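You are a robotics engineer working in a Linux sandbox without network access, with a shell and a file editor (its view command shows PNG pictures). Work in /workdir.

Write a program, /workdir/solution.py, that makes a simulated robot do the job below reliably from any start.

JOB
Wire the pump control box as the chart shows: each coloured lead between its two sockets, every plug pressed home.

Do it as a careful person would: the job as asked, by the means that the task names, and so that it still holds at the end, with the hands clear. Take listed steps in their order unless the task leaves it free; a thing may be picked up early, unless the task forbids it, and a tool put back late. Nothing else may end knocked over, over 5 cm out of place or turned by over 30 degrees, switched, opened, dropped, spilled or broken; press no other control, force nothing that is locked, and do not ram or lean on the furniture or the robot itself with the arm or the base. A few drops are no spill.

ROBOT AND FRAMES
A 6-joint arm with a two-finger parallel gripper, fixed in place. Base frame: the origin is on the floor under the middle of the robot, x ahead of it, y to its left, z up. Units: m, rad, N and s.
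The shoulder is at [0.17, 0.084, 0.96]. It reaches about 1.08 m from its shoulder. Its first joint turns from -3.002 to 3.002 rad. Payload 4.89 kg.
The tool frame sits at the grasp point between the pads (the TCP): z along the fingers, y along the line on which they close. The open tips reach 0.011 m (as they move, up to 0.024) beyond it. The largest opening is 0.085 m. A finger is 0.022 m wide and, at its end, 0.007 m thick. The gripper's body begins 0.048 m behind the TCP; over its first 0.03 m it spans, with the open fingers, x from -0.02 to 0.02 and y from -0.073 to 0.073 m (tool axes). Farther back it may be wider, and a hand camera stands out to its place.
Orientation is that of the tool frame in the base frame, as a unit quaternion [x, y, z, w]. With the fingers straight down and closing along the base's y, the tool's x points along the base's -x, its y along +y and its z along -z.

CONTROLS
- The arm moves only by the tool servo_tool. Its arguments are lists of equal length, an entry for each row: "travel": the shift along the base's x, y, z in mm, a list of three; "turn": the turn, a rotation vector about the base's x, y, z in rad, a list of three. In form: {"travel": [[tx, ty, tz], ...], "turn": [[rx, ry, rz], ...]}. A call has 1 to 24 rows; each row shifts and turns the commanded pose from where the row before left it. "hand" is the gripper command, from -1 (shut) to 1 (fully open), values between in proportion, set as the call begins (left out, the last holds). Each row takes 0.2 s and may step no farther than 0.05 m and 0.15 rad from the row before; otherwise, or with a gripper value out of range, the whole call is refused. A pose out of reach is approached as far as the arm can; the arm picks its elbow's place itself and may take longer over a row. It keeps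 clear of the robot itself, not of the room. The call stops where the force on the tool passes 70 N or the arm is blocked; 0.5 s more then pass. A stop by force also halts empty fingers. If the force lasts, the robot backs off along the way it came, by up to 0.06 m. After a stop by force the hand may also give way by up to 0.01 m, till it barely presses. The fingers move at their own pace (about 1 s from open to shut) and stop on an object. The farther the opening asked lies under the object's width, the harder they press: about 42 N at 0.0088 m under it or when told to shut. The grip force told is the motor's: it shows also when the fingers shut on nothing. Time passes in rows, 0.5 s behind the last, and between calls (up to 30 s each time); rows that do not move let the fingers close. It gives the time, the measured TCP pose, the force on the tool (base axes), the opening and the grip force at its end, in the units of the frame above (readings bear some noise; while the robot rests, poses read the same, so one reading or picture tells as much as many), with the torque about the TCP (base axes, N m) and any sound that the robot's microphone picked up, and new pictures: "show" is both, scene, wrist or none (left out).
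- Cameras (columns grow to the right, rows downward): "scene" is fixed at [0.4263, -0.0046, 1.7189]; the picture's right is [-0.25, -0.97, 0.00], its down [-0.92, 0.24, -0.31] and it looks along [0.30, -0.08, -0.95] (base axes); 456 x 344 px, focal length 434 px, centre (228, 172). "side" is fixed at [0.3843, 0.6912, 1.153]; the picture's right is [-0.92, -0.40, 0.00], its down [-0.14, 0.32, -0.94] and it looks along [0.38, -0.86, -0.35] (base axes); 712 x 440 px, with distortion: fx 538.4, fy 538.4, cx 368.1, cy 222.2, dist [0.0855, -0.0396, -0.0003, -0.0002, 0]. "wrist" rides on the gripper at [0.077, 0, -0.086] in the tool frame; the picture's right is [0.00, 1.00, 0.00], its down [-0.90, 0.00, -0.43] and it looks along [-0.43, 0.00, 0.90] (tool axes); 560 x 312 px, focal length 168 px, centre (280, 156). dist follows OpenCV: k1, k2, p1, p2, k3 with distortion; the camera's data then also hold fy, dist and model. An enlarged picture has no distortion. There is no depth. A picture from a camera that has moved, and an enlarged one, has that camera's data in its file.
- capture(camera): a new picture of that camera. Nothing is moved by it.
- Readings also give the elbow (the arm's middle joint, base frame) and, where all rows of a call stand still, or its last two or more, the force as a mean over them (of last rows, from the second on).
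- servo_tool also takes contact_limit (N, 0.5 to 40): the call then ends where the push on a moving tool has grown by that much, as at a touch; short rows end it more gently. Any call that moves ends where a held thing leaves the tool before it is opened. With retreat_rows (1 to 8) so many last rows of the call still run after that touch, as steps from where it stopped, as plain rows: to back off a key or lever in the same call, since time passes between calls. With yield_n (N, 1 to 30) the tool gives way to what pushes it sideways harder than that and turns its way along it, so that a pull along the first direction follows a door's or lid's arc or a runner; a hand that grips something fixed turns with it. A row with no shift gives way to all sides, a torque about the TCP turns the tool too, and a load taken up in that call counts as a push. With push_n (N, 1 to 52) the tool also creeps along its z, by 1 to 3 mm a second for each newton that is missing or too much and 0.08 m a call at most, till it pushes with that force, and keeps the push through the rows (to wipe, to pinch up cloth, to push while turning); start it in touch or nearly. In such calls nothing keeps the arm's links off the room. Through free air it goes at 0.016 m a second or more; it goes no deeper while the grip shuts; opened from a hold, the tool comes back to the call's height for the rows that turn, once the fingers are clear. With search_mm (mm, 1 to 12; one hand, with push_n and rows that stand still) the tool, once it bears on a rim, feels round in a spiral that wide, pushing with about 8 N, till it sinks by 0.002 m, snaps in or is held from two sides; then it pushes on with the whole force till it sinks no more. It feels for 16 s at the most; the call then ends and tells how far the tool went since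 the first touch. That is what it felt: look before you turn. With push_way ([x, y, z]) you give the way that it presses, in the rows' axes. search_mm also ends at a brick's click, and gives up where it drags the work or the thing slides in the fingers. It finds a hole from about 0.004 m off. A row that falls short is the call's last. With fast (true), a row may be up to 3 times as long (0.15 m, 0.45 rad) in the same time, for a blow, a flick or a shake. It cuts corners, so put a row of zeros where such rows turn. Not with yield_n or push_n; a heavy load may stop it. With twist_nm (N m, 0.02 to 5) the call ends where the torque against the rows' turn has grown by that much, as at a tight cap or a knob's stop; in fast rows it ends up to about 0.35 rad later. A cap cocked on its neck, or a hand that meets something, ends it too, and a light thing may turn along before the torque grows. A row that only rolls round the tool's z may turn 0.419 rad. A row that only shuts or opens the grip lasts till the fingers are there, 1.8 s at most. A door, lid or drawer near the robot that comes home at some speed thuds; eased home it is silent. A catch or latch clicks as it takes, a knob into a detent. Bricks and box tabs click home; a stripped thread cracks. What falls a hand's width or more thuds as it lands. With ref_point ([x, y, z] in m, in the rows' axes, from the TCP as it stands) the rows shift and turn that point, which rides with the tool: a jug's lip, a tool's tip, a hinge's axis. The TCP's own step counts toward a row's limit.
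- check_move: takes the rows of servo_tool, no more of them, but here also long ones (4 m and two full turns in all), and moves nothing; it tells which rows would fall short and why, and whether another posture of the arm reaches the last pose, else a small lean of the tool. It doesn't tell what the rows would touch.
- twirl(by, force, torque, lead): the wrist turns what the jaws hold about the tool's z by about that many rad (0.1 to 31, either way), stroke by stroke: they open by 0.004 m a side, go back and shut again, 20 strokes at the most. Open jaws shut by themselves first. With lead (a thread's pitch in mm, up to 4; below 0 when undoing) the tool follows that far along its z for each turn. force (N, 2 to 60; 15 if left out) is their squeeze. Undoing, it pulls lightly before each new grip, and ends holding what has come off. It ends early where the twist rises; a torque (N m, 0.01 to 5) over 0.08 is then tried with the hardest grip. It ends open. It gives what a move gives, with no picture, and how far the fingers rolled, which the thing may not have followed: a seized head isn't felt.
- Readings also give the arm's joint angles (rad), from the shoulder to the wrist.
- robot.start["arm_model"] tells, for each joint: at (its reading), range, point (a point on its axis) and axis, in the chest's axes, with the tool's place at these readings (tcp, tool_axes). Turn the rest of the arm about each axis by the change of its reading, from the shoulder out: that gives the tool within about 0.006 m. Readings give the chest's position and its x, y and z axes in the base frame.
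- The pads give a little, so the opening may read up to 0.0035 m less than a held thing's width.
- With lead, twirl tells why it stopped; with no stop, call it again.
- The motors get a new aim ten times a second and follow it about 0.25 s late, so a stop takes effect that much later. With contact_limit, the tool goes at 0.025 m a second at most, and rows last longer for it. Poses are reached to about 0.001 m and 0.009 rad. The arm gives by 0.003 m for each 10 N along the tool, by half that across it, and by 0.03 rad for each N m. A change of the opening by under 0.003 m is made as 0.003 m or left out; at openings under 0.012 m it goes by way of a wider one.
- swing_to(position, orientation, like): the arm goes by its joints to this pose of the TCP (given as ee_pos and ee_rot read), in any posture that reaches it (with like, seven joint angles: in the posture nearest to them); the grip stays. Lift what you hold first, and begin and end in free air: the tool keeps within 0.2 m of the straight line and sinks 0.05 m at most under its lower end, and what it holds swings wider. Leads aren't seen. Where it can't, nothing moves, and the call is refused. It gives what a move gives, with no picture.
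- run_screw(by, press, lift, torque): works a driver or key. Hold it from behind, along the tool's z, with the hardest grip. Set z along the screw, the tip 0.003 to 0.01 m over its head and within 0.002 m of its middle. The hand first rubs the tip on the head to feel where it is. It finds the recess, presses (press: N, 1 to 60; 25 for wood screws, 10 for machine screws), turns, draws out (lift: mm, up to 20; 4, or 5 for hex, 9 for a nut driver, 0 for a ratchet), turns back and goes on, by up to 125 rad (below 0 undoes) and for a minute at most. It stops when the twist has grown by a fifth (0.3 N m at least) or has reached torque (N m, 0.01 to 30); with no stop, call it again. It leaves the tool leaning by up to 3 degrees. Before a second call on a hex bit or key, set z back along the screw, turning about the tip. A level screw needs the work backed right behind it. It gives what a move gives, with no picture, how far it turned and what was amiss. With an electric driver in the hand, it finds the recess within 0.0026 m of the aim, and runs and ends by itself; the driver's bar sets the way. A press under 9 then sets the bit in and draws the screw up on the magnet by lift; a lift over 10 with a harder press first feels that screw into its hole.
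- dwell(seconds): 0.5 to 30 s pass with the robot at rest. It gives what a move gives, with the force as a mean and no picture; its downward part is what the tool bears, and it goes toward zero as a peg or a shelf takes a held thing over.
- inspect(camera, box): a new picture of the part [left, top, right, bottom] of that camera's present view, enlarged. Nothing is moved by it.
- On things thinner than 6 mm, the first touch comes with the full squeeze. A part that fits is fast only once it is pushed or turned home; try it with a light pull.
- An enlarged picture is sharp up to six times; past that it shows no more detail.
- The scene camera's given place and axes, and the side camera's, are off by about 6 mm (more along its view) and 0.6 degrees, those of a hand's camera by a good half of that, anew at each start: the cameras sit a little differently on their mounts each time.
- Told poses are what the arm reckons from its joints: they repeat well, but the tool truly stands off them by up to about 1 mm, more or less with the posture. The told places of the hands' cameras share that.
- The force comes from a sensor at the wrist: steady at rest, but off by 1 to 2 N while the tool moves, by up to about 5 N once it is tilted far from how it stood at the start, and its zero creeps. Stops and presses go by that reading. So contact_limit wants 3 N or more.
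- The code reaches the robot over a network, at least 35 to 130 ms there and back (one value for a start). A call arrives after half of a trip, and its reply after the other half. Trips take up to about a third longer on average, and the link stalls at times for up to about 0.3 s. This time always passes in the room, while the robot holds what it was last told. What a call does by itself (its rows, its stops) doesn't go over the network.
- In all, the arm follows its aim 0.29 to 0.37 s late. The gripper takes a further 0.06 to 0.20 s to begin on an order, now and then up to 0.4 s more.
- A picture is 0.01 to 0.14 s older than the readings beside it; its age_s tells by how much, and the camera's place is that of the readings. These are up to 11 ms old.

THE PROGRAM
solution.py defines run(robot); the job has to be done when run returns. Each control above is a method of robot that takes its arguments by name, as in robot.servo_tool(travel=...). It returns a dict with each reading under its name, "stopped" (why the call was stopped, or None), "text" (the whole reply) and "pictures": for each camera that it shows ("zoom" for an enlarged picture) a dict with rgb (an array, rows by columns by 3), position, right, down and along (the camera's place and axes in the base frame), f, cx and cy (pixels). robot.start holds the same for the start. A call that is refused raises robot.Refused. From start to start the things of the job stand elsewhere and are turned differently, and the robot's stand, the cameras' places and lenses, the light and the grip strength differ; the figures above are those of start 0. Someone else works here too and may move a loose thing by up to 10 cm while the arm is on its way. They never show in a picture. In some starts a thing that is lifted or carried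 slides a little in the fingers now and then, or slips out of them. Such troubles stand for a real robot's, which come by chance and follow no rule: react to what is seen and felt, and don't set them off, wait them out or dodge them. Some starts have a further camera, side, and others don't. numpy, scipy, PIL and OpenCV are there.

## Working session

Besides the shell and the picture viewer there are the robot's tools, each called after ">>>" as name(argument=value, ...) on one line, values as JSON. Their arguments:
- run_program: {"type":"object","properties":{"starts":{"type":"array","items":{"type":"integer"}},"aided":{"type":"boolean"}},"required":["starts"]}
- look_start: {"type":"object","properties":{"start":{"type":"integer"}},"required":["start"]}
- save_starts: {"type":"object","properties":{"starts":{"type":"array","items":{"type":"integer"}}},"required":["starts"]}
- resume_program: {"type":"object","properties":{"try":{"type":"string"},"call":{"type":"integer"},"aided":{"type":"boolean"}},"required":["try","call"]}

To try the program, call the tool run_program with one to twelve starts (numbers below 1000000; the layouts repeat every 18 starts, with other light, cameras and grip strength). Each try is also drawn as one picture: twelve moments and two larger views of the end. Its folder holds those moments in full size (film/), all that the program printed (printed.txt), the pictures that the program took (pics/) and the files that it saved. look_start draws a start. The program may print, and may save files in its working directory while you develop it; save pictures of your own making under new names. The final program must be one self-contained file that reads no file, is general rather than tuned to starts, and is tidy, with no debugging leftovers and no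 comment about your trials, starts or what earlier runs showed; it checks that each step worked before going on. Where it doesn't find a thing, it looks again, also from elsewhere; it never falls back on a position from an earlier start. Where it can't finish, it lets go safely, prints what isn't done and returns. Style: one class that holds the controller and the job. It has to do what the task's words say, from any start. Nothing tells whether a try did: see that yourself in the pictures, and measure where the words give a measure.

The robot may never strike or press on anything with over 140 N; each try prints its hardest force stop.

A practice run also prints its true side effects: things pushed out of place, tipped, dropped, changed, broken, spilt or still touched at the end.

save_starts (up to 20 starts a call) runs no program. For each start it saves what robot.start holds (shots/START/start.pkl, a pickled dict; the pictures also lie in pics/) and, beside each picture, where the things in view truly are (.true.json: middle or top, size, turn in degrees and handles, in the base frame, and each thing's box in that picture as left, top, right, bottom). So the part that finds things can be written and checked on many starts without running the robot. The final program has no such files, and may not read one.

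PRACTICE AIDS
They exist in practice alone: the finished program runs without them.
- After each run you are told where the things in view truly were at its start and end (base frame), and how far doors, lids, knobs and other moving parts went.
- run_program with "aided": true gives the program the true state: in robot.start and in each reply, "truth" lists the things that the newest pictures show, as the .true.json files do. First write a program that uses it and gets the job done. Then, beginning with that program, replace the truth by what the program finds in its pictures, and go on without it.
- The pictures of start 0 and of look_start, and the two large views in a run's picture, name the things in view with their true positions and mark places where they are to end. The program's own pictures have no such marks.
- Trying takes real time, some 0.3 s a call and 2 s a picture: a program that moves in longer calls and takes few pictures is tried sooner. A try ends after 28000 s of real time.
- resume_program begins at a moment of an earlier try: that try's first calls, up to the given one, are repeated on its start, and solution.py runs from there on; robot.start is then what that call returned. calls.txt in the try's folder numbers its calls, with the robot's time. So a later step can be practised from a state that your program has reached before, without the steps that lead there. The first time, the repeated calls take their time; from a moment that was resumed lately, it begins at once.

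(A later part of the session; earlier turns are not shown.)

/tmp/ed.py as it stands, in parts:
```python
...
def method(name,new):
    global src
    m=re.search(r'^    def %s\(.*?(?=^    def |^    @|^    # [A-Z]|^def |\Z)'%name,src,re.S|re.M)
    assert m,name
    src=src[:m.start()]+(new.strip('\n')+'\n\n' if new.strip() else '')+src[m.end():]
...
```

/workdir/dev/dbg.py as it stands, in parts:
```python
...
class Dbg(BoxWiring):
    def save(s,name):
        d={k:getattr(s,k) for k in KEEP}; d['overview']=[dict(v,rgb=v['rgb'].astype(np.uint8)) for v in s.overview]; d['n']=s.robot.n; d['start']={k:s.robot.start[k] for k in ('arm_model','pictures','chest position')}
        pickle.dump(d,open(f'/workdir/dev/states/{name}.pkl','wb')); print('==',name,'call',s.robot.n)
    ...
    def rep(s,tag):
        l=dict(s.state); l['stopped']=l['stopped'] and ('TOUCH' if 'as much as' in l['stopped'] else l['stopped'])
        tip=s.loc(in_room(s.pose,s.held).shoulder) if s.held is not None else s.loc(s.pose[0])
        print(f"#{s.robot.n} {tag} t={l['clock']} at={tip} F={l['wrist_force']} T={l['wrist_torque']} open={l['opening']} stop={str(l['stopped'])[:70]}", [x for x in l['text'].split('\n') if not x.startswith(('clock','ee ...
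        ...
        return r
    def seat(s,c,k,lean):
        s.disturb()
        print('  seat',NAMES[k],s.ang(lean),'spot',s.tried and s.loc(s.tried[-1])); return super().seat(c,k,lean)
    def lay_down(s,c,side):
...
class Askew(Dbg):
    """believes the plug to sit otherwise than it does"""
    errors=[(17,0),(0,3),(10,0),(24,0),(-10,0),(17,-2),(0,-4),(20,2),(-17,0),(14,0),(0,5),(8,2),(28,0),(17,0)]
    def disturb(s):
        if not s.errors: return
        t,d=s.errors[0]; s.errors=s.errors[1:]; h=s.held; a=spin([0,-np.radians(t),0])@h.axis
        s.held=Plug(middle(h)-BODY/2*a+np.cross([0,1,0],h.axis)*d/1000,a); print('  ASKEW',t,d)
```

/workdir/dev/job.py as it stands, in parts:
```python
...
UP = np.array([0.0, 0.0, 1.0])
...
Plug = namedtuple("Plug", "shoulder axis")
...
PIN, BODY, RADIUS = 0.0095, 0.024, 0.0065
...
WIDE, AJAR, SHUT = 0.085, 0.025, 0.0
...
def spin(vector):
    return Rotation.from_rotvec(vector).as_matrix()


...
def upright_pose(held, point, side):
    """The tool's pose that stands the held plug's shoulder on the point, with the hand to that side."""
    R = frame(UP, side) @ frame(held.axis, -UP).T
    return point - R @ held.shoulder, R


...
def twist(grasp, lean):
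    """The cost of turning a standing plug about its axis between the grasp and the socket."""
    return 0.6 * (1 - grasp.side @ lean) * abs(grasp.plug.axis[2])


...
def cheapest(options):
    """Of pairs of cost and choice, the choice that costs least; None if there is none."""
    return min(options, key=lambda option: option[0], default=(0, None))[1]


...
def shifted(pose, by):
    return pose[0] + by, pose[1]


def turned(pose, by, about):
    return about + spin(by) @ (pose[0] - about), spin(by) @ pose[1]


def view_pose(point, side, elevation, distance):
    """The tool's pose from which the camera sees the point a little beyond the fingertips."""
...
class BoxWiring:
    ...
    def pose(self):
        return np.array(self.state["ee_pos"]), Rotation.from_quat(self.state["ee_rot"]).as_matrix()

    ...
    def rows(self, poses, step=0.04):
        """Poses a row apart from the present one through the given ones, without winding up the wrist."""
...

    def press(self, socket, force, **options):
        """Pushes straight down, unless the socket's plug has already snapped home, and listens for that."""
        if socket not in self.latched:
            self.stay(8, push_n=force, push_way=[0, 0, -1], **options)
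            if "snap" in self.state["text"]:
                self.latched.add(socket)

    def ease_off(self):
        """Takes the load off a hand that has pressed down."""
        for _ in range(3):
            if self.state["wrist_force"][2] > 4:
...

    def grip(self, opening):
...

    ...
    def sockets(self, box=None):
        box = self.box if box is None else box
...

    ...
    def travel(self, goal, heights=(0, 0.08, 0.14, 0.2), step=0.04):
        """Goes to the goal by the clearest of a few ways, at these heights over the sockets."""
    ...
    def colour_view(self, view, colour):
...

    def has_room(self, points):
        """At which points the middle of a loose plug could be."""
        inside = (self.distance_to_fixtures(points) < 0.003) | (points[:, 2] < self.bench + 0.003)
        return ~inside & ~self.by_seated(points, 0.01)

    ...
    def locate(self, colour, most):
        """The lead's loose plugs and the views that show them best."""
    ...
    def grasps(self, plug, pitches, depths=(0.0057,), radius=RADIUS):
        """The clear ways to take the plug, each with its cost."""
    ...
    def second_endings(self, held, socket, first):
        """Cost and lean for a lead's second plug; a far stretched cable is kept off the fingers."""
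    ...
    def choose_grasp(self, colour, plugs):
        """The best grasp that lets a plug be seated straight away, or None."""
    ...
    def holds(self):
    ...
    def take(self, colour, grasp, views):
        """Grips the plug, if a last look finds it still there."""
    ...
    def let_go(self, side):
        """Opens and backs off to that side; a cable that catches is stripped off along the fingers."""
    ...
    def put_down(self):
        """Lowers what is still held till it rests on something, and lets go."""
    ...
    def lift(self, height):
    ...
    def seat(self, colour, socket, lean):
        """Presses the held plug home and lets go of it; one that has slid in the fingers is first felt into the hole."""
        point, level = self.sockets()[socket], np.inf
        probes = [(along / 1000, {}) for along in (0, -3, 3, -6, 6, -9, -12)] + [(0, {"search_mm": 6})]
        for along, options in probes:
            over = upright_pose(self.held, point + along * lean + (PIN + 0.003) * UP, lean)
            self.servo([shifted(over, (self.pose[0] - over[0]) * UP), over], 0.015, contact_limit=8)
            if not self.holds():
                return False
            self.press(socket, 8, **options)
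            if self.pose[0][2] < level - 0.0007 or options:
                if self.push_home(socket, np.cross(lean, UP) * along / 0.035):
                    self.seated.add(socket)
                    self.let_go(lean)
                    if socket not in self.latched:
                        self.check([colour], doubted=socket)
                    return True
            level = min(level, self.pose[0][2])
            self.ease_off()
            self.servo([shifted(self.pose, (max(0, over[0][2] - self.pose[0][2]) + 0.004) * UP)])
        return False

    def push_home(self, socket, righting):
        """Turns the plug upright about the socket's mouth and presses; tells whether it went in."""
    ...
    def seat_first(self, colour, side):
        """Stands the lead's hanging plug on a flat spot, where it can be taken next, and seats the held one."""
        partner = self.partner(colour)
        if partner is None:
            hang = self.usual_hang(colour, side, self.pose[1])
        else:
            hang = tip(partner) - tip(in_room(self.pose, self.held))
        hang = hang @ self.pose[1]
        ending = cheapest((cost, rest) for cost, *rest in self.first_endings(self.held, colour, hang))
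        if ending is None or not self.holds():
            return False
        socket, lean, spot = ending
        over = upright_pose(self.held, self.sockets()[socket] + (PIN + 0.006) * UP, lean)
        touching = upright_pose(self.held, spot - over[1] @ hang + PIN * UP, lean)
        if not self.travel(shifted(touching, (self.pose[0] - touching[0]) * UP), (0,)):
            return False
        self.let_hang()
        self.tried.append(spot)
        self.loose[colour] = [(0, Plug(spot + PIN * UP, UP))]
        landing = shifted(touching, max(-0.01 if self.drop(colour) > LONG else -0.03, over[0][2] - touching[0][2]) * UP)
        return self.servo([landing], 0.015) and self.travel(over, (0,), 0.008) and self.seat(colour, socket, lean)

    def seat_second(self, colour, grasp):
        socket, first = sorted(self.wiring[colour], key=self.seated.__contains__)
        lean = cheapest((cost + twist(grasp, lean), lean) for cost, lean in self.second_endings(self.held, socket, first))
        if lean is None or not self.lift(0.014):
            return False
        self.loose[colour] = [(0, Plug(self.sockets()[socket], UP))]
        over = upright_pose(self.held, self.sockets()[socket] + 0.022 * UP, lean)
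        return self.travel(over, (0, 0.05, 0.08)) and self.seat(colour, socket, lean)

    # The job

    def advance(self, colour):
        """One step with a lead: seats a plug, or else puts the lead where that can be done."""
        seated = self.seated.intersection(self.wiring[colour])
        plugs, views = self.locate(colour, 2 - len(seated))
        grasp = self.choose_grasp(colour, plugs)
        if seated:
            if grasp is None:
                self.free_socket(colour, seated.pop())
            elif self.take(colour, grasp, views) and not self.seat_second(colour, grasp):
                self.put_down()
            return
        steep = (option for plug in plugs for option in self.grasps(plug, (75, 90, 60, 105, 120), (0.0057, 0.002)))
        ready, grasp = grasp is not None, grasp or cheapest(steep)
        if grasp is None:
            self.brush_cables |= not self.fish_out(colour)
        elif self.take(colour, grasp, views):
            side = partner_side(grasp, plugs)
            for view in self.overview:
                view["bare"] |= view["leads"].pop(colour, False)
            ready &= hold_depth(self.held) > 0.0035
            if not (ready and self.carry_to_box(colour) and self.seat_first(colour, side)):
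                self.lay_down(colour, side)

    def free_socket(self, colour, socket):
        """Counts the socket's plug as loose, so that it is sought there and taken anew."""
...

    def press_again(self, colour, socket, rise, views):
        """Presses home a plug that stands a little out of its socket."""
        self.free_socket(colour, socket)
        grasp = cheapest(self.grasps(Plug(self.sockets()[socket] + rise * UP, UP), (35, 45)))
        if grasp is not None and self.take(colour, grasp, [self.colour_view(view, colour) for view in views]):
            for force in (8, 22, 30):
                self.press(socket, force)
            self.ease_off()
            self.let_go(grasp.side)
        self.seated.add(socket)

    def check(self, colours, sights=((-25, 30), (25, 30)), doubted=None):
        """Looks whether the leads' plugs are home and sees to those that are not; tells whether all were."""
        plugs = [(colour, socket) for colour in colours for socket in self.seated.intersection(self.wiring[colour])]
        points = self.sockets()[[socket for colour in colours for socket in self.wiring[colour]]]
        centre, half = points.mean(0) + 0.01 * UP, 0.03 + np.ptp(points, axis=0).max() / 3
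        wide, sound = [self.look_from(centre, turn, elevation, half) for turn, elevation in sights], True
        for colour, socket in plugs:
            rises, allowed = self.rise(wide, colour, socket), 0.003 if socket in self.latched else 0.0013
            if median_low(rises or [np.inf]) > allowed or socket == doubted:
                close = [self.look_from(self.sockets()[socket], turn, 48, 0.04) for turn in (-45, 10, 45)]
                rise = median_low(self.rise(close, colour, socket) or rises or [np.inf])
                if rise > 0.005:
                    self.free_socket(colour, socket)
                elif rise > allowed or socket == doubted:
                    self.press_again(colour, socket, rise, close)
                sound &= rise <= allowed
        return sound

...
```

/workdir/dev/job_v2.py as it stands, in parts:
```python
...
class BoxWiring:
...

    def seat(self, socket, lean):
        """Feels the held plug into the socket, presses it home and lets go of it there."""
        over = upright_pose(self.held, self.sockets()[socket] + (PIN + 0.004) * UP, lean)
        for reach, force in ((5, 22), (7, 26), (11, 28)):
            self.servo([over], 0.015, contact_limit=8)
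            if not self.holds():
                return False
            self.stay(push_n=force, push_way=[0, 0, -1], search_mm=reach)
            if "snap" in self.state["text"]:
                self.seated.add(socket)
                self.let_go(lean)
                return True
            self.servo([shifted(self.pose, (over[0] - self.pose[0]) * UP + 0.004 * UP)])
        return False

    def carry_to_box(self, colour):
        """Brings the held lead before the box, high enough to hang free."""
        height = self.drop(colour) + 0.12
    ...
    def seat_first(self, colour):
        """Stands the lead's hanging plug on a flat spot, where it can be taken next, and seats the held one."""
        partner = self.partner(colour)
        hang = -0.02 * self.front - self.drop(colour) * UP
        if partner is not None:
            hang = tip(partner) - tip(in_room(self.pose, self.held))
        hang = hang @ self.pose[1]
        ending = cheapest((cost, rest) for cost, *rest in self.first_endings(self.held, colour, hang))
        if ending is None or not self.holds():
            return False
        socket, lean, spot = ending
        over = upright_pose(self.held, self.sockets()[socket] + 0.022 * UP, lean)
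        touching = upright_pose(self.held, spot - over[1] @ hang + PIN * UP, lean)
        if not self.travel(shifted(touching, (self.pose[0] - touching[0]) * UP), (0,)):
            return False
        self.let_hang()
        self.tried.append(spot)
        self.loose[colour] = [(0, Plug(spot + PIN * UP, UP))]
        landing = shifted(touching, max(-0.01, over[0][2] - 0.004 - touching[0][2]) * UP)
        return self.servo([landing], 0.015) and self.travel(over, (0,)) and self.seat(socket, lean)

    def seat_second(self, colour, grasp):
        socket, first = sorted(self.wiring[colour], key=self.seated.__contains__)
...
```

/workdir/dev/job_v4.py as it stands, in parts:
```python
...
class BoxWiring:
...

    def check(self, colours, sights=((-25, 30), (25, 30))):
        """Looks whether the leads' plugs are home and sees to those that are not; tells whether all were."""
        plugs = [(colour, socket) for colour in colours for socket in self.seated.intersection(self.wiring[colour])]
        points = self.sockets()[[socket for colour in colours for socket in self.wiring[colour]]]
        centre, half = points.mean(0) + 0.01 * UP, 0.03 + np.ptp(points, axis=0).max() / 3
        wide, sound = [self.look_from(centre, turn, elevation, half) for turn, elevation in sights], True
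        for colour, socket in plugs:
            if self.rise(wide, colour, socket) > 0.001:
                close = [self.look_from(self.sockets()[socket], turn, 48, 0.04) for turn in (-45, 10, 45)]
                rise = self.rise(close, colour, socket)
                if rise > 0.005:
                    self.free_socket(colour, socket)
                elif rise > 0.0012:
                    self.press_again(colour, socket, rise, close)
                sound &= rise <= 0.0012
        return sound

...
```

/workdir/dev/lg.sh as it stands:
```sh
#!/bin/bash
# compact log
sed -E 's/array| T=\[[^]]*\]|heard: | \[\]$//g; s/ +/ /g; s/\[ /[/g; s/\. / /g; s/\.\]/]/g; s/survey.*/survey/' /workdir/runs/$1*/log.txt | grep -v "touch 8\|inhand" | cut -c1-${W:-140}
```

```bash
cd /workdir; W=125 dev/lg.sh 031_start3 | head -210
```

```text
#21 survey
== 031_start3_black call 21
#25 look black [153 -223 -36] (70, 50) ['1.03 (172 -198 -36|0.49 -0.87 0.00)', '1.02 (135 -218 -36|0.49 -0.87 0.00)']
#31 take True [172 -198 -36] 75 29 5.4 0.0119
#35 servo err 27.2 t=68.1 at=[160.1 -319.9 -35.5] F=[0.3, -0.3, 1.4] open=0.0119 stop=TOUCH
#37 put down t=72.0 at=[131.6 -367.7 12.5] F=[0.4, 0.0, 0.0] open=0.0248 stop=None
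#37 laid (160 -320 -36|-0.50 -0.87 0.00) -1.0
#41 look black [154 -330 -36] (70, 50) ['1.06 (157 -321 -36|-0.38 -0.93 0.00)']
#46 take True [157 -321 -36] 35 -22 5.7 0.0119
#51 partner (([7., -31., -30]), ([-0.16, -0.15, 0.98]))
 ASKEW 17 0
 seat overload OUT 0 spot [60 -117 0]
#58 press 22 118.2 [57.2 -61.9 7.5] 20.9
#59 press 30 120.5 [60.3 -62 1.8] 26.0
#74 FREE black overload OUT
#74 rise False bla:inf bla:6.0
#78 look black [53 -62 12] (22, 13) ['0.80 (66 -123 6|0.94 0.34 -0.01)']
#82 look black [53 -62 12] (62, 45) ['0.87 (66 -124 7|0.94 0.35 -0.05)', '0.86 (52 -61 6|0.99 0.12 -0.03)']
#87 take True [52 -61 6] 75 -173 1.7 0.0119
#91 servo err 29.9 t=172.8 at=[-99 -238.9 -36.5] F=[-0.4, 0.4, 0.1] open=0.0119 stop=TOUCH
#93 put down t=176.6 at=[-45 -238.7 16.2] F=[-0.4, 0.4, -1.0] open=0.0248 stop=None
#93 laid (-100 -240 -36|1.00 0.00 0.00) -1.0
#97 look black [-88 -240 -36] (70, 50) ['1.01 (-95 -247 -36|0.99 0.17 0.00)']
#102 take True [-95 -247 -36] 35 -80 5.5 0.0119
#107 partner (([0., -27., -28]), ([0.24, -0.29, 0.93]))
 ASKEW 0 3
 seat overload OUT -15 spot [39 -117 0]
#114 press 22 217.3 [53.7 -61.8 9.6] 21.1
#122 press 22 227.8 [55.6 -62.7 5.5] 21.6
#123 press 30 230.1 [55.6 -63 4.4] 29.5
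#138 AGAIN black overload OUT
#141 take False [53 -62 4] 35 -180 0.0248
#141 rise False bla:3.7/4.2 bla:3.7/3.5/3.6
#146 look black [53 -62 12] (22, 13) ['0.88 (50 -66 6|0.91 -0.25 0.34)', '0.87 (32 -115 6|0.97 0.22 0.10)']
#146 FREE black overload OUT
#150 look black [53 -62 12] (22, 13) ['0.82 (50 -65 6|0.90 -0.26 0.35)']
#154 look black [53 -62 12] (62, 45) ['0.88 (31 -115 6|0.97 0.23 0.09)']
#159 take True [31 -115 6] 35 13 5.5 0.0119
#169 partner None
 ASKEW 10 0
 seat motor COM 75 spot [63 -54 0]
#176 press 22 325.1 [58.9 -116.2 9.3] 20.8
#183 press 22 334.7 [59 -114.8 0.6] 21.0 ['snap']
#191 look black [63 -54 22] (22, 13) ['0.79 (42 -74 8|-0.20 -0.67 0.71)']
#195 look black [63 -54 22] (62, 45) ['0.62 (86 -91 -0|0.62 0.42 -0.66)']
#204 survey
#208 look black [-92 155 -36] (70, 50) ['0.60 (-97 139 -8|0.99 0.04 0.14)']
#212 look black [47 -83 6] (70, 55) ['0.68 (41 -75 12|-0.19 -0.66 0.72)']
#216 look black [47 -83 6] (38, 26) ['0.67 (41 -104 31|-0.82 0.56 0.11)']
#220 look black [14 -22 6] (70, 55) ['0.87 (43 -74 6|-0.17 -0.65 0.74)']
#228 take False [43 -74 6] 35 -56 0.0248
#232 look black [41 -82 15] (22, 13) ['0.73 (42 -90 2|0.21 -0.71 0.67)']
#236 look black [41 -82 15] (62, 45) ['0.71 (20 -99 54|0.61 -0.47 -0.64)']
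#245 survey
#249 look black [34 -92 6] (70, 55) ['0.67 (42 -91 1|0.17 -0.62 0.77)']
#253 look black [34 -92 6] (38, 26) ['0.65 (14 -86 -12|-0.43 0.44 0.79)']
#257 look black [14 24 6] (70, 55) ['0.70 (87 1 0|0.66 -0.29 -0.69)']
#261 look black [14 24 6] (38, 26) ['0.55 (9 10 8|0.34 -0.90 -0.29)']
#264 take False [42 -90 2] 35 -59 0.0248
#268 look black [45 -99 10] (22, 13) ['0.52 (-3 -77 -3|0.89 -0.44 0.10)']
#272 look black [45 -99 10] (62, 45) ['0.61 (41 -90 -7|0.92 0.12 0.37)']
#281 survey
#285 look black [20 -92 6] (70, 55) ['0.79 (14 -81 -11|0.67 -0.43 0.60)']
#289 look black [20 -92 6] (38, 26) ['0.66 (38 -91 3|-0.95 0.11 -0.29)']
#293 look black [86 137 6] (70, 55) ['0.70 (96 145 -11|-0.07 -0.99 0.12)']
#297 look black [86 137 6] (38, 26) ['0.51 (14 90 -4|-0.30 -0.42 0.86)']
#301 look black [108 77 -36] (70, 55) ['0.55 (94 15 -8|0.26 -0.87 -0.41)']
#305 look black [108 77 -36] (38, 26) ['0.47 (44 -1 -19|0.83 0.18 -0.53)']
#309 look black [86 -84 6] (70, 55) ['0.72 (61 -106 41|-0.43 0.13 0.89)']
#313 look black [86 -84 6] (38, 26) ['0.69 (96 -142 -22|-0.46 0.05 0.89)']
#313 FREE black motor COM
#317 look black [58 -116 12] (22, 13) ['0.91 (58 -116 0|-0.07 0.03 1.00)']
#323 take True [58 -116 0] 35 125 6.0 0.0122
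#324 servo err 0.6 t=587.2 at=[58.3 -116.7 70.6] F=[-0.8, -0.6, -1.5] open=0.0122 stop=None ['pop']
#335 partner None
 ASKEW 24 0
 seat motor COM 90 spot [48 -39 0]
#342 press 22 621.9 [59.1 -115.4 6.8] 21.4
#365 press 22 653.8 [58.4 -108.3 6.2] 21.3
#375 press 22 683.8 [63 -111.3 1.8] 20.8
#376 press 30 686.1 [63.7 -110.5 -6.2] 27.3
#390 FREE black motor COM
#390 rise False bla:inf/inf bla:inf/inf/inf
#394 look black [58 -116 12] (22, 13) ['0.74 (70 -125 3|0.56 0.80 0.19)']
#398 look black [58 -116 12] (62, 45) ['0.79 (43 -86 -6|1.00 -0.03 0.05)']
#407 survey
#411 look black [45 -88 6] (70, 55) ['0.72 (72 -90 2|-0.92 0.10 -0.37)']
#415 look black [45 -88 6] (38, 26) ['0.61 (17 -4 2|-0.17 -0.98 -0.01)']
#419 look black [-92 155 -36] (70, 50)
#423 look black [14 -22 6] (70, 55) ['0.79 (31 -88 -0|1.00 -0.02 -0.02)']
#427 look black [14 -22 6] (38, 26) ['0.59 (31 -91 20|1.00 -0.00 -0.09)']
#431 look black [114 127 -36] (70, 50) ['0.63 (96 145 -12|-0.09 -0.95 0.30)']
#431 FISH black
 pieces 16 [(40, -24, 69), (40, -24, 69), (46, -21, 61), (55, -16, 48)]
#445 cable False (48 -22 60|-0.60 -0.20 0.78) 90 0.005 0.0248
#445 fished True
#449 look black [43 -88 -1] (22, 13) ['0.67 (87 -107 8|-0.86 -0.50 -0.12)']
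#453 look black [43 -88 -1] (62, 45) ['0.71 (84 -89 4|-0.95 0.03 -0.32)']
#462 survey
#466 look black [66 -91 6] (70, 55) ['0.81 (66 -125 6|0.64 0.75 0.13)']
#470 look black [66 -91 6] (38, 26) ['0.85 (67 -125 5|0.62 0.78 0.13)']
#476 take True [67 -125 5] 35 51 5.1 0.0119
#488 partner None
 ASKEW -10 0
 seat motor COM 75 spot [66 -30 0]
#495 press 22 904.4 [58.2 -117.8 5.8] 21.9
#496 press 30 906.7 [58.3 -118 3.8] 28.1
#510 AGAIN black motor COM
#518 take False [58 -116 3] 35 -170 0.0248
#518 rise False bla:inf/1.6 bla:3.4/3.0/3.2
DONE black False 943.5
== 031_start3_red call 518
#523 look red [81 191 -36] (70, 50) ['1.03 (88 173 -36|0.42 0.91 0.00)', '1.02 (50 190 -36|0.41 0.91 0.00)']
#528 take True [88 173 -36] 35 -25 5.9 0.0119
#533 partner (([8., 32., -33]), ([-0.1 , 0.18, 0.98]))
 ASKEW 17 -2
 seat overload IN 0 spot [54 27 0]
#540 press 22 992.4 [57.8 -23.7 7.7] 20.9
#541 press 30 994.8 [61.3 -23.9 2.9] 26.8
#556 FREE red overload IN
#556 rise False red: red:
#560 look red [53 -24 12] (22, 13) ['0.79 (49 -20 6|0.99 -0.13 0.00)']
#564 look red [53 -24 12] (62, 45) ['0.94 (49 -21 6|1.00 -0.09 -0.01)', '0.93 (47 13 6|1.00 0.05 0.02)']
#569 take True [47 13 6] 75 3 2.0 0.0119
#573 servo err 30.1 t=1048.2 at=[-99.4 -220.1 -36 ] F=[-0.4, 0.0, -0.2] open=0.0119 stop=TOUCH
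#575 put down t=1052.1 at=[-52.3 -247.9 15.5] F=[-0.5, 0.5, -1.7] open=0.0248 stop=None
#575 laid (-100 -220 -36|0.87 -0.50 0.00) -1.0
#579 look red [-90 -226 -36] (70, 50) ['1.04 (-100 -220 -36|0.88 -0.47 0.00)']
#584 take True [-100 -220 -36] 35 62 5.0 0.0122
#589 partner (([11., -35., -31]), ([-0.19, -0.15, 0.97]))
 ASKEW 0 -4
 seat switch OUT -15 spot [54 -27 0]
#596 press 22 1094.1 [54 24.1 9.5] 21.7
#609 press 22 1110.9 [52.2 24.3 5.6] 20.7
#635 press 22 1161.2 [54.6 23.8 3.3] 20.9
#642 servo err 4.2 t=1178.7 at=[99.8 201 -19.2] F=[-0.8, 2.9, 11.2] open=0.0119 stop=None
#643 servo err 34.9 t=1179.7 at=[100.4 200.4 -20.8] F=[0.4, 1.0, 2.1] open=0.0119 stop=TOUCH
#645 put down t=1183.6 at=[64.7 261 13.3] F=[0.8, 1.1, 1.3] open=0.0248 stop=None
#645 laid (100 200 -36|-0.50 0.87 0.00) 0.0
#649 look red [94 210 -36] (70, 50) ['1.01 (122 244 -36|-0.68 0.73 0.00)', '1.00 (98 210 -24|-0.77 0.63 -0.01)']
 beside 233 [0, 5]
#654 take True [98 210 -24] 35 47 5.7 0.0129
#660 partner (([21., -30., -34]), ([-0.1 , -0.2 , 0.98]))
 ASKEW 20 2
 seat switch OUT -15 spot [63 -45 0]
#667 press 22 1231.7 [57.1 22.9 5.3] 19.9
#668 press 30 1234.0 [58.9 22.8 -1.3] 25.0
#683 AGAIN red switch OUT
#686 take False [53 24 1] 35 -170 0.0248
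#686 rise True red: red:1.1
#690 look red [53 24 12] (22, 13) ['0.57 (52 25 7|1.00 0.06 -0.08)']
#694 look red [53 24 12] (62, 45) ['0.94 (48 -37 6|0.98 0.19 -0.01)']
#694 FREE red switch OUT
#698 look red [53 24 12] (22, 13) ['0.85 (42 25 6|1.00 0.02 -0.02)']
#702 look red [53 24 12] (62, 45) ['0.95 (41 24 7|1.00 0.05 -0.03)', '0.94 (49 -38 6|0.98 0.20 0.01)']
#707 take True [49 -38 6] 75 10 1.4 0.0119
#711 servo err 30.2 t=1309.5 at=[-99.8 -240.1 -36.5] F=[-0.7, 0.9, -0.7] open=0.0119 stop=TOUCH
#713 put down t=1313.3 at=[-45.2 -238.7 16.2] F=[-1.4, 0.9, -1.9] open=0.0248 stop=None
#713 laid (-100 -240 -36|1.00 0.00 0.00) 1.0
#717 look red [-88 -240 -36] (70, 50) ['1.06 (-9 -165 -36|0.31 -0.95 0.00)', '1.01 (-96 -235 -36|0.90 -0.44 0.00)']
 beside 30 [-1, 77]
#722 take True [-96 -235 -36] 35 64 5.6 0.0119
#727 partner (([2., 34., -34]), ([0.28, 0.29, 0.92]))
 ASKEW -17 0
 seat overload IN 0 spot [63 45 0]
#734 press 22 1355.7 [52.8 -24 9 ] 21.7
#745 press 22 1370.6 [48.9 -24.2 6.1] 18.5
#746 press 30 1373.0 [49.9 -24.1 4.2] 28.6
#761 AGAIN red overload IN
#764 take False [53 -24 4] 35 -180 0.0248
#764 rise False red:4.7/4.6 red:3.8
#769 look red [53 -24 12] (22, 13)
#773 look red [53 -24 12] (62, 45) ['0.55 (15 7 -0|0.50 0.43 -0.75)']
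#782 survey
#786 look red [19 48 6] (70, 55) ['1.00 (12 76 3|0.75 -0.65 0.16)']
#792 take True [12 76 3] 35 7 5.8 0.0119
 ASKEW 14 0
 seat switch OUT 0 spot [53 -24 15.8]
#797 press 22 1463.5 [55.3 23.5 7.7] 21.7
#812 press 22 1484.4 [58.9 23.8 4.8] 22.7
#830 press 22 1525.3 [59.1 19.3 3.3] 20.9
#831 press 30 1527.7 [61.6 18.9 -1.1] 26.5
#846 FREE red switch OUT
#852 FREE red overload IN
#852 rise False red:inf/inf red:inf/inf red:inf/inf red:inf/inf/inf
#856 look red [53 -24 12] (22, 13) ['0.73 (52 15 9|0.97 0.17 -0.16)']
#860 look red [53 -24 12] (62, 45) ['0.92 (52 15 9|0.96 0.22 -0.14)', '0.84 (88 -37 3|0.99 -0.00 -0.13)']
#865 take True [88 -37 3] 75 180 6.8 0.0129
#869 servo err 27.3 t=1585.2 at=[-99.4 -219.9 -34.1] F=[-1.5, 1.0, -0.9] open=0.0122 stop=TOUCH
#871 put down t=1588.9 at=[-53.1 -247.1 14.3] F=[-1.9, 1.2, -0.8] open=0.0248 stop=None
#871 laid (-100 -220 -36|0.87 -0.50 0.00) 1.0
#875 look red [-90 -226 -36] (70, 50) ['0.97 (-95 -216 -31|0.75 -0.65 0.07)']
 beside 2 [-1]
#880 take True [-95 -216 -31] 35 -120 6.3 0.0129
#888 partner None
 ASKEW 0 5
 seat switch OUT -60 spot [72 -18 0]
#895 press 22 1635.9 [53.8 24.1 9.8] 22.0
#902 press 22 1645.4 [55.1 21.1 6 ] 21.7
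#928 press 22 1697.1 [54.1 27.5 4.4] 21.2
#929 press 30 1699.5 [55 26.1 2.1] 28.6
#944 FREE red switch OUT
#944 rise False red:inf/inf red:inf/inf/inf
#948 look red [53 24 12] (22, 13) ['0.95 (61 36 6|0.37 -0.83 0.41)']
#953 take True [61 36 6] 35 -66 6.2 0.0129
#963 partner None
 ASKEW 8 2
 seat overload IN 60 spot [72 18 0]
#970 press 22 1764.6 [54.2 -23.3 8.9] 22.7
#977 press 22 1774.1 [55 -22.2 -0.4] 21.0 ['snap']
```

```bash
cd /workdir; grep -n "stop=" runs/031_start3/log.txt | grep -v "TOUCH\|stop=None" | cut -c1-260 | head; grep -c . runs/031_start3/log.txt
```

```text
514:#1977    servo err 56.9 t=3596.8 at=[-99.4   3.6 160.2] F=[0.0, -0.4, -0.6] T=[0.06, 0.05, 0.03] open=0.0 stop=stopped in row 19: the held thing left the tool; the commanded pose is []
799:#3067    servo err 2.7 t=5632.1 at=[-24.6 -42.5  12.5] F=[-2.5, 1.8, 7.6] T=[-0.01, 0.92, -0.18] open=0.0119 stop=stopped in row 1: the force on the tool passed its limit at 70 N (the  ['stops so far: 1, the hardest at 70 N']
815
```

```bash
cd /workdir; cat > /tmp/seats.py <<'E'
import glob,re,sys
tot=0;first=0
for f in sorted(glob.glob('runs/0[23]*/log.txt')):
    run=f.split('/')[1]
    if run.startswith('031') or int(run[:3])<int(sys.argv[1]): continue
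    L=open(f).read().split('\n'); seats=[]
    for i,l in enumerate(L):
        if l.startswith('  seat'): seats.append([l.split()[1:4],[],[]])
        elif seats and ' press ' in l:
            m=re.search(r'press (\d+).*?\[\s*([-\d.]+)\s+([-\d.]+)\s+([-\d.]+)\s*\]',l)
            seats[-1][1].append(f"{m[1]}:{m[4]}"+('S' if 'snap' in l else '')+('~' if 'search' in l else ''))
        elif seats and ('AGAIN' in l or 'FREE' in l): seats[-1][1].append(l.split()[1])
    for s in seats:
        tot+=1
        if s[1] and 'S' in s[1][0]: first+=1
        else: print(run,*s[0],*s[1])
print(tot,first)
E
python3 /tmp/seats.py 20; sed -n '/def seat(self/,/def carry_to_box/p' dev/job_v4.py
```

```text
020_start5 switch OUT 0 22:9.8 24:9.5 26:9.1 28:9.2
023_start5 switch OUT 0 22:11.3 22:1.9S
024_start11 mains E -75 22:8.6 22:-0.7S
025_start12 switch IN 0 22:4.4 30:0.1S
025_start12 motor E 75 22:3.6 22:2.6 22:2.7 22:2.9 22:-0.1 22:3.2 22:-0.1 FREE
025_start15 motor COM 45 22:9.5 22:6.6 22:8.8 22:8.7 22:7.6 22:7.5 22:5.3
025_start15 overload OUT 0 22:9.7 22:8.3 22:6.6 22:5. 22:3.8 22:0.9 22:3.3
025_start17 capacitor C 0 22:4.6 30:-1.2S
025_start9 mains L -15 22:2.9 30:-3.2 FREE
027_start19 switch OUT 0 22:5.2 30:0.9S
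027_start20 mains L -30 22:5.7 30:-1.6 FREE
027_start20 motor MAIN 90 22:10.7 22:1.3S
027_start23 switch OUT 0 22:11.6 22:6.5 22:11.2 22:11.4 22:10.7 22:10.4 22:8.9
027_start23 switch IN 0 22:9.1 22:10.2 22:9.5 22:8.7 22:9.5 22:7.9 22:3.1
027_start23 switch IN 0 22:5.4 22:8.8 22:9. 22:8.1 22:9.6 22:8. 22:1.3
029_start23 mains N 0 22:11. 30:7.2 FREE
029_start23 mains N 0 22:4.3 22:3.6 22:-2.4 30:-2.3 AGAIN 24:-0.9S
030_start15 mains E -90 22:9. 22:8.8 22:-0.3S
030_start20 motor MAIN 90 22:10.3 22:1.2S
030_start20 capacitor B 0 22:3.7 30:-2.3 AGAIN 24:-0.3S
384 364
    def seat(self, colour, socket, lean):
        """Presses the held plug home and lets go of it; a plug that sits askew in the fingers is tried further along."""
        for along, options in [(off, {}) for off in (0, -0.004, 0.004, -0.008, 0.008, -0.012)] + [(0, {"search_mm": 6})]:
            over = upright_pose(self.held, self.sockets()[socket] + along * lean + (PIN + 0.002) * UP, lean)
            self.servo([shifted(over, (self.pose[0] - over[0]) * UP), over], 0.015, contact_limit=8)
            if not self.holds():
                return False
            snapped, touched = self.press(8, **options), self.pose[0][2]
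            snapped = snapped or self.press(22)
            sank = touched - self.pose[0][2] > 0.003
            snapped = snapped or sank and self.press(30)
            self.ease_off()
            if snapped or sank:
                self.seated.add(socket)
                self.let_go(lean)
                if not snapped:
                    self.check([colour])
                return True
            self.servo([shifted(self.pose, (max(0, over[0][2] - self.pose[0][2]) + 0.005) * UP)])
        return False

    def carry_to_box(self, colour):
```

```bash
cd /workdir; sed -n '770,815p' runs/031_start3/log.txt | sed -E 's/array| T=\[[^]]*\]|heard: | \[\]$//g; s/ +/ /g; s/\[ /[/g; s/\. / /g; s/\.\]/]/g; s/survey.*/survey/' | cut -c1-170; sed -n '3060,3072p' runs/031_start3/calls.txt | cut -c1-260; sed -n '500,520p' runs/031_start3/log.txt | cut -c1-160
```

```text
#2971 look orange [42 -66 22] (22, 13)
#2975 look orange [42 -66 22] (62, 45) ['0.92 (37 -19 5|0.44 -0.90 0.00)']
#2975 FREE orange motor START
#2979 look orange [16 -116 12] (22, 13) ['0.89 (16 -116 0|0.02 -0.01 1.00)']
#2984 take True [16 -116 0] 35 113 6.4 0.0122
#2985 servo err 0.4 t=5486.6 at=[16.2 -115.6 70.8] F=[-2.2, -0.3, -1.5] open=0.0122 stop=None ['pop']
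#2989 partner (([-16., -43., -103]), ([-0.14, 0.06, 0.99]))
 seat motor START 90 spot [72 -114 0]
#2995 touch 8 5511.2 [16.1 -115.5 7.4] 7.4
#2996 press 22 5513.5 [16.2 -115.6 0.6] 23.1 ['snap']
#3004 look orange [72 -114 22] (22, 13)
#3008 look orange [72 -114 22] (62, 45) ['0.68 (84 -125 8|-0.29 -0.14 0.95)']
#3017 survey
#3021 look orange [94 -108 -8] (70, 55) ['0.80 (75 -112 9|0.20 -0.71 0.67)']
#3025 look orange [94 -108 -8] (38, 26)
#3033 take False [75 -112 9] 60 -135 0.0248
#3037 look orange [77 -120 17] (22, 13) ['0.59 (85 -87 3|-0.86 0.29 0.43)']
#3041 look orange [77 -120 17] (62, 45) ['0.90 (82 -82 4|-0.04 -0.99 0.11)']
#3046 take True [82 -82 4] 75 -92 5.6 0.0119
 seat capacitor C 0 spot [77.3 -120.4 16.9]
#3049 servo err 4.0 t=5604.9 at=[-26.9 -45 16.5] F=[1.3, -0.8, 5.3] open=0.0119 stop=TOUCH
#3050 touch 8 5607.2 [-26.9 -45.5 16.5] 7.5
#3051 press 22 5609.6 [-26.9 -45.2 16.5] 21.4
#3055 servo err 3.7 t=5613.9 at=[-24.9 -46 16.2] F=[0.5, -1.0, 5.5] open=0.0119 stop=TOUCH
#3056 touch 8 5616.2 [-24.8 -46 16.2] 10.1
#3059 servo err 3.9 t=5619.6 at=[-29.6 -46 16.5] F=[0.5, -1.1, 5.0] open=0.0119 stop=TOUCH
#3060 touch 8 5621.9 [-29.7 -45.9 16.4] 9.5
#3064 touch 8 5627.6 [-21.7 -46.2 14.2] 7.3
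#3066 press 22 5631.0 [-23.1 -43.5 12.5] 7.1
#3067 servo err 2.7 t=5632.1 at=[-24.6 -42.5 12.5] F=[-2.5, 1.8, 7.6] open=0.0119 stop=stopped in row 1: the force on the tool passed its limit at 70 N (the ['stops so fa
#3071 touch 8 5638.1 [-32.9 -45.9 8.9] 3.6
#3073 press 22 5641.6 [-31.7 -45.8 5 ] 20.2
#3074 press 30 5643.9 [-31.7 -45.6 4.9] 31.0
#3088 FREE orange capacitor C
#3088 rise False ora:0.4/-0.0 ora:inf/inf ora:
#3092 look orange [-27 -46 12] (22, 13) ['0.78 (-26 -50 8|0.78 -0.09 0.62)']
#3096 look orange [-27 -46 12] (62, 45) ['0.99 (-26 -50 7|0.77 -0.09 0.63)']
#3101 take True [-26 -50 7] 60 -49 4.7 0.0119
 seat capacitor C -15 spot [77.3 -120.4 16.9]
#3105 touch 8 5691.8 [-27.3 -45.8 7.6] 5.8
#3106 press 22 5694.1 [-27.4 -45.8 -0.8] 12.7 ['snap']
#3114 rise True ora:0.5/0.5 ora:0.4/0.5
DONE orange True 5704.5
== 031_start3_check call 3114
#3144 CHECK True bla:1.3 red:1.4 red:3.7/-0.1/0.5 red:1.4/1.8 red:0.2/0.6/0.2 bro:1.2/1.1 bro:1.5 bro:0.8/0.3 ora: ora:0.5/0.6/0.4 ora:1.2/2.8/1.4 blu:1.3/1.2/-0.1 blu:0.
Not done: no plug is home in overload OUT.
3060 5621.9 s servo_tool
3061 5622.9 s servo_tool
3062 5623.8 s servo_tool
3063 5625.2 s servo_tool
3064 5627.6 s servo_tool
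3065 5628.7 s servo_tool
3066 5631.0 s servo_tool
3067 5632.1 s servo_tool
3068 5633.6 s servo_tool
3069 5634.5 s servo_tool
3070 5635.8 s servo_tool
3071 5638.1 s servo_tool
3072 5639.3 s servo_tool
#1924 look black [ 22. -31.  -5.] (22, 13) ['0.57 (14 -94 6|-0.76 0.63 0.16)']
#1928 look black [ 22. -31.  -5.] (62, 45) ['0.75 (20 -61 -4|0.01 1.00 -0.03)']
#1937 survey red:0.46,0.42,0.26 black:0.84,0.77,0.75
#1941 look black [  34. -106.    6.] (70, 55) ['0.71 (44 -89 -20|-0.81 -0.01 0.58)']
#1945 look black [  34. -106.    6.] (38, 26) ['0.65 (52 -89 -6|-0.54 0.35 0.77)']
#1949 look black [ 86. 137.   6.] (70, 55) ['0.80 (97 139 -14|-0.48 -0.05 0.88)']
#1953 look black [ 86. 137.   6.] (38, 26) ['0.51 (12 88 2|-0.32 -0.40 0.86)']
#1957 look black [109. -63. -36.] (70, 50) ['0.70 (40 -93 -24|-0.04 0.29 0.96)']
#1961  take False [ 97. 139. -14.] 35 -152  0.0252
DONE black False 3560.6
== 031_start3_red call 1961
#1966 look red [ 70. -14.   6.] (22, 13) ['0.72 (91 15 4|-0.62 -0.54 0.58)']
#1970 look red [ 70. -14.   6.] (62, 45) ['0.93 (92 15 4|-0.63 -0.52 0.58)', '0.82 (54 -25 0|0.03 -0.00 1.00)']
#1975  take True [92. 15.  4.] 35 -158 4.8 0.0129
#1977    servo err 56.9 t=3596.8 at=[-99.4   3.6 160.2] F=[0.0, -0.4, -0.6] T=[0.06, 0.05, 0.03] open=0.0 stop=stopped in row 19: the held thing left the tool; 
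#1977   travel failed [-168.     0.   168.7] 0.5772131917298778
#1979 put down t=3600.8 at=[-153.5   -4.   212.4] F=[0.4, -0.3, -0.8] T=[0.04, 0.07, 0.02] open=0.0248 stop=None []
#1979  laid (92 15 4|-0.63 -0.52 0.58) 1.0
#1983 look red [74. -2. 11.] (22, 13) ['1.00 (52 -24 3|-0.07 -0.00 1.00)']
#1989  take True [ 52. -24.   3.] 35 133 5.2 0.0129
#1990    servo err 0.3 t=3623.1 at=[ 52.6 -23.6  73.2] F=[-1.7, 0.0, -3.3] T=[0.2, -0.01, -0.09] open=0.0122 stop=None ['heard: pop']
```

```bash
cd /workdir; cat /tmp/ed.py; cat > /tmp/e1.py <<'E'
exec(open('/tmp/ed.py').read())
method('seat','''    def seat(self, socket, lean):
        """Presses the held plug into the socket and lets go once it is heard to snap home; tells whether it did."""
        for along in (0, -0.004, 0.004):
            over = upright_pose(self.held, self.sockets()[socket] + along * lean + (PIN + 0.003) * UP, lean)
            self.servo([shifted(over, (self.pose[0] - over[0]) * UP), over], 0.015, contact_limit=8)
            if not self.holds():
                break
            in_hole = self.push_home(socket)
            if socket in self.latched:
                self.seated.add(socket)
                self.let_go(lean)
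                return True
            self.servo([shifted(self.pose, (max(0, over[0][2] - self.pose[0][2]) + 0.004) * UP)])
            if in_hole:
                break
        return False
''')
method('push_home','''    def push_home(self, socket):
        """Pushes ever harder, hardest only on a plug that has begun to sink; tells whether it had."""
        self.press(socket, 8)
        touched = self.pose[0][2]
        self.press(socket, 22)
        sank = touched - self.pose[0][2] > 0.002
        if sank:
            self.press(socket, 30)
        self.ease_off()
        return sank
''')
method('seat_second','''    def seat_second(self, colour, grasp):
        """Seats the lead's second plug, or else puts it back where it was taken, for a better grip."""
        socket, first = sorted(self.wiring[colour], key=self.seated.__contains__)
        lean = cheapest((cost + twist(grasp, lean), lean) for cost, lean in self.second_endings(self.held, socket, first))
        if lean is not None and self.lift(0.014):
            lifted, heights = self.pose, (0, 0.05, 0.08)
            self.loose[colour] = [(0, Plug(self.sockets()[socket], UP))]
            over = upright_pose(self.held, self.sockets()[socket] + 0.022 * UP, lean)
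            if self.travel(over, heights) and self.seat(socket, lean):
                return
            if self.holds() and self.travel(lifted, heights):
                self.loose[colour] = [(0, grasp.plug)]
        self.put_down()
''')
rep('''self.seat(colour, socket, lean)

    def seat_second''','''self.seat(socket, lean)

    def seat_second''')
rep('''            elif self.take(colour, grasp, views) and not self.seat_second(colour, grasp):
                self.put_down()
''','''            elif self.take(colour, grasp, views):
                self.seat_second(colour, grasp)
''')
rep('''        plugs, views = self.locate(colour, 2 - len(seated))
        grasp = self.choose_grasp(colour, plugs)
''','''        plugs, views = self.locate(colour, 2 - len(seated))
        plugs = [plug for plug in plugs if self.stuck(plug)] or plugs
        grasp = self.choose_grasp(colour, plugs)
''')
rep('''    def has_room(self, points):''','''    def stuck(self, plug):
        """Whether the plug stands in a socket, so that its lead must not be pulled by the other end."""
        return plug.axis[2] > 0.95 and np.linalg.norm(self.sockets() - plug.shoulder, axis=1).min() < 0.005

    def has_room(self, points):''')
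method('press_again','''    def press_again(self, colour, socket, rise, views):
        """Presses home a plug that stands a little out of its socket."""
        self.free_socket(colour, socket)
        options = self.grasps(Plug(self.sockets()[socket] + rise * UP, UP), (35, 45))
        grasp = cheapest((cost + twist(grasp, self.front), grasp) for cost, grasp in options)
        if grasp is not None and self.take(colour, grasp, [self.colour_view(view, colour) for view in views]):
            for force in (8, 22, 30):
                self.press(socket, force)
            self.ease_off()
            self.let_go(grasp.side)
        self.seated.add(socket)
''')
rep("sights=((-25, 30), (25, 30)), doubted=None):","sights=((-25, 30), (25, 30))):")
rep("> allowed or socket == doubted:\n                close","> allowed:\n                close")
rep("elif rise > allowed or socket == doubted:","elif rise > allowed:")
rep('''    def press(self, socket, force, **options):''','''    def press(self, socket, force):''')
rep("push_way=[0, 0, -1], **options)","push_way=[0, 0, -1])")
rep('''def turned(pose, by, about):
    return about + spin(by) @ (pose[0] - about), spin(by) @ pose[1]


''','')
save()
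E
python3 /tmp/e1.py; grep -n "turned(" dev/job.py; python3 - <<'E'
p='/workdir/dev/dbg.py'; s=open(p).read()
s=s.replace('''    def seat(s,c,k,lean):''','''    def seat(s,k,lean):''').replace("return super().seat(c,k,lean)","return super().seat(k,lean)")
s=s.replace("        if not s.errors: return\n        t,d","        s.count=getattr(s,'count',0)+1\n        if not s.errors or s.count%3!=s.phase: return\n        t,d").replace("    errors=[","    phase=1\n    errors=[")
s+='''
class Drop(Dbg):
    """opens the fingers now and then on the way"""
    def __init__(s,r):
        super().__init__(r); s.rng=np.random.default_rng(int(s.name.split('start')[-1])); s.drops=0
    def servo(s,poses,*a,**k):
        caller=sys._getframe(1).f_code.co_name
        if s.held is not None and s.holds() and caller in('travel','lift') and s.drops<3 and s.rng.random()<0.045:
            s.drops+=1; rows=s.rows(poses); n=int(s.rng.integers(len(rows)))+1
            super().servo(rows[:n]); s.rep('  DROP '+caller); s.grip(0.02); s.grip(SHUT); s.state=dict(s.state,stopped='dropped'); return False
        return super().servo(poses,*a,**k)
'''
open(p,'w').write(s)
E
python3 -c "
import sys; sys.path.insert(0,'dev'); import dbg"; cat solution.py
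```

```text
import re
src=open('/workdir/dev/job.py').read()
def method(name,new):
    global src
    m=re.search(r'^    def %s\(.*?(?=^    def |^    @|^    # [A-Z]|^def |\Z)'%name,src,re.S|re.M)
    assert m,name
    src=src[:m.start()]+(new.strip('\n')+'\n\n' if new.strip() else '')+src[m.end():]
def rep(a,b):
    global src
    assert src.count(a)==1,(a,src.count(a))
    src=src.replace(a,b)
def save(): open('/workdir/dev/job.py','w').write(src.rstrip('\n')+'\n')
import sys; sys.path.insert(0,'/workdir/dev')
from dbg import *
def run(robot):
    Askew(Spy(robot)).run()
```

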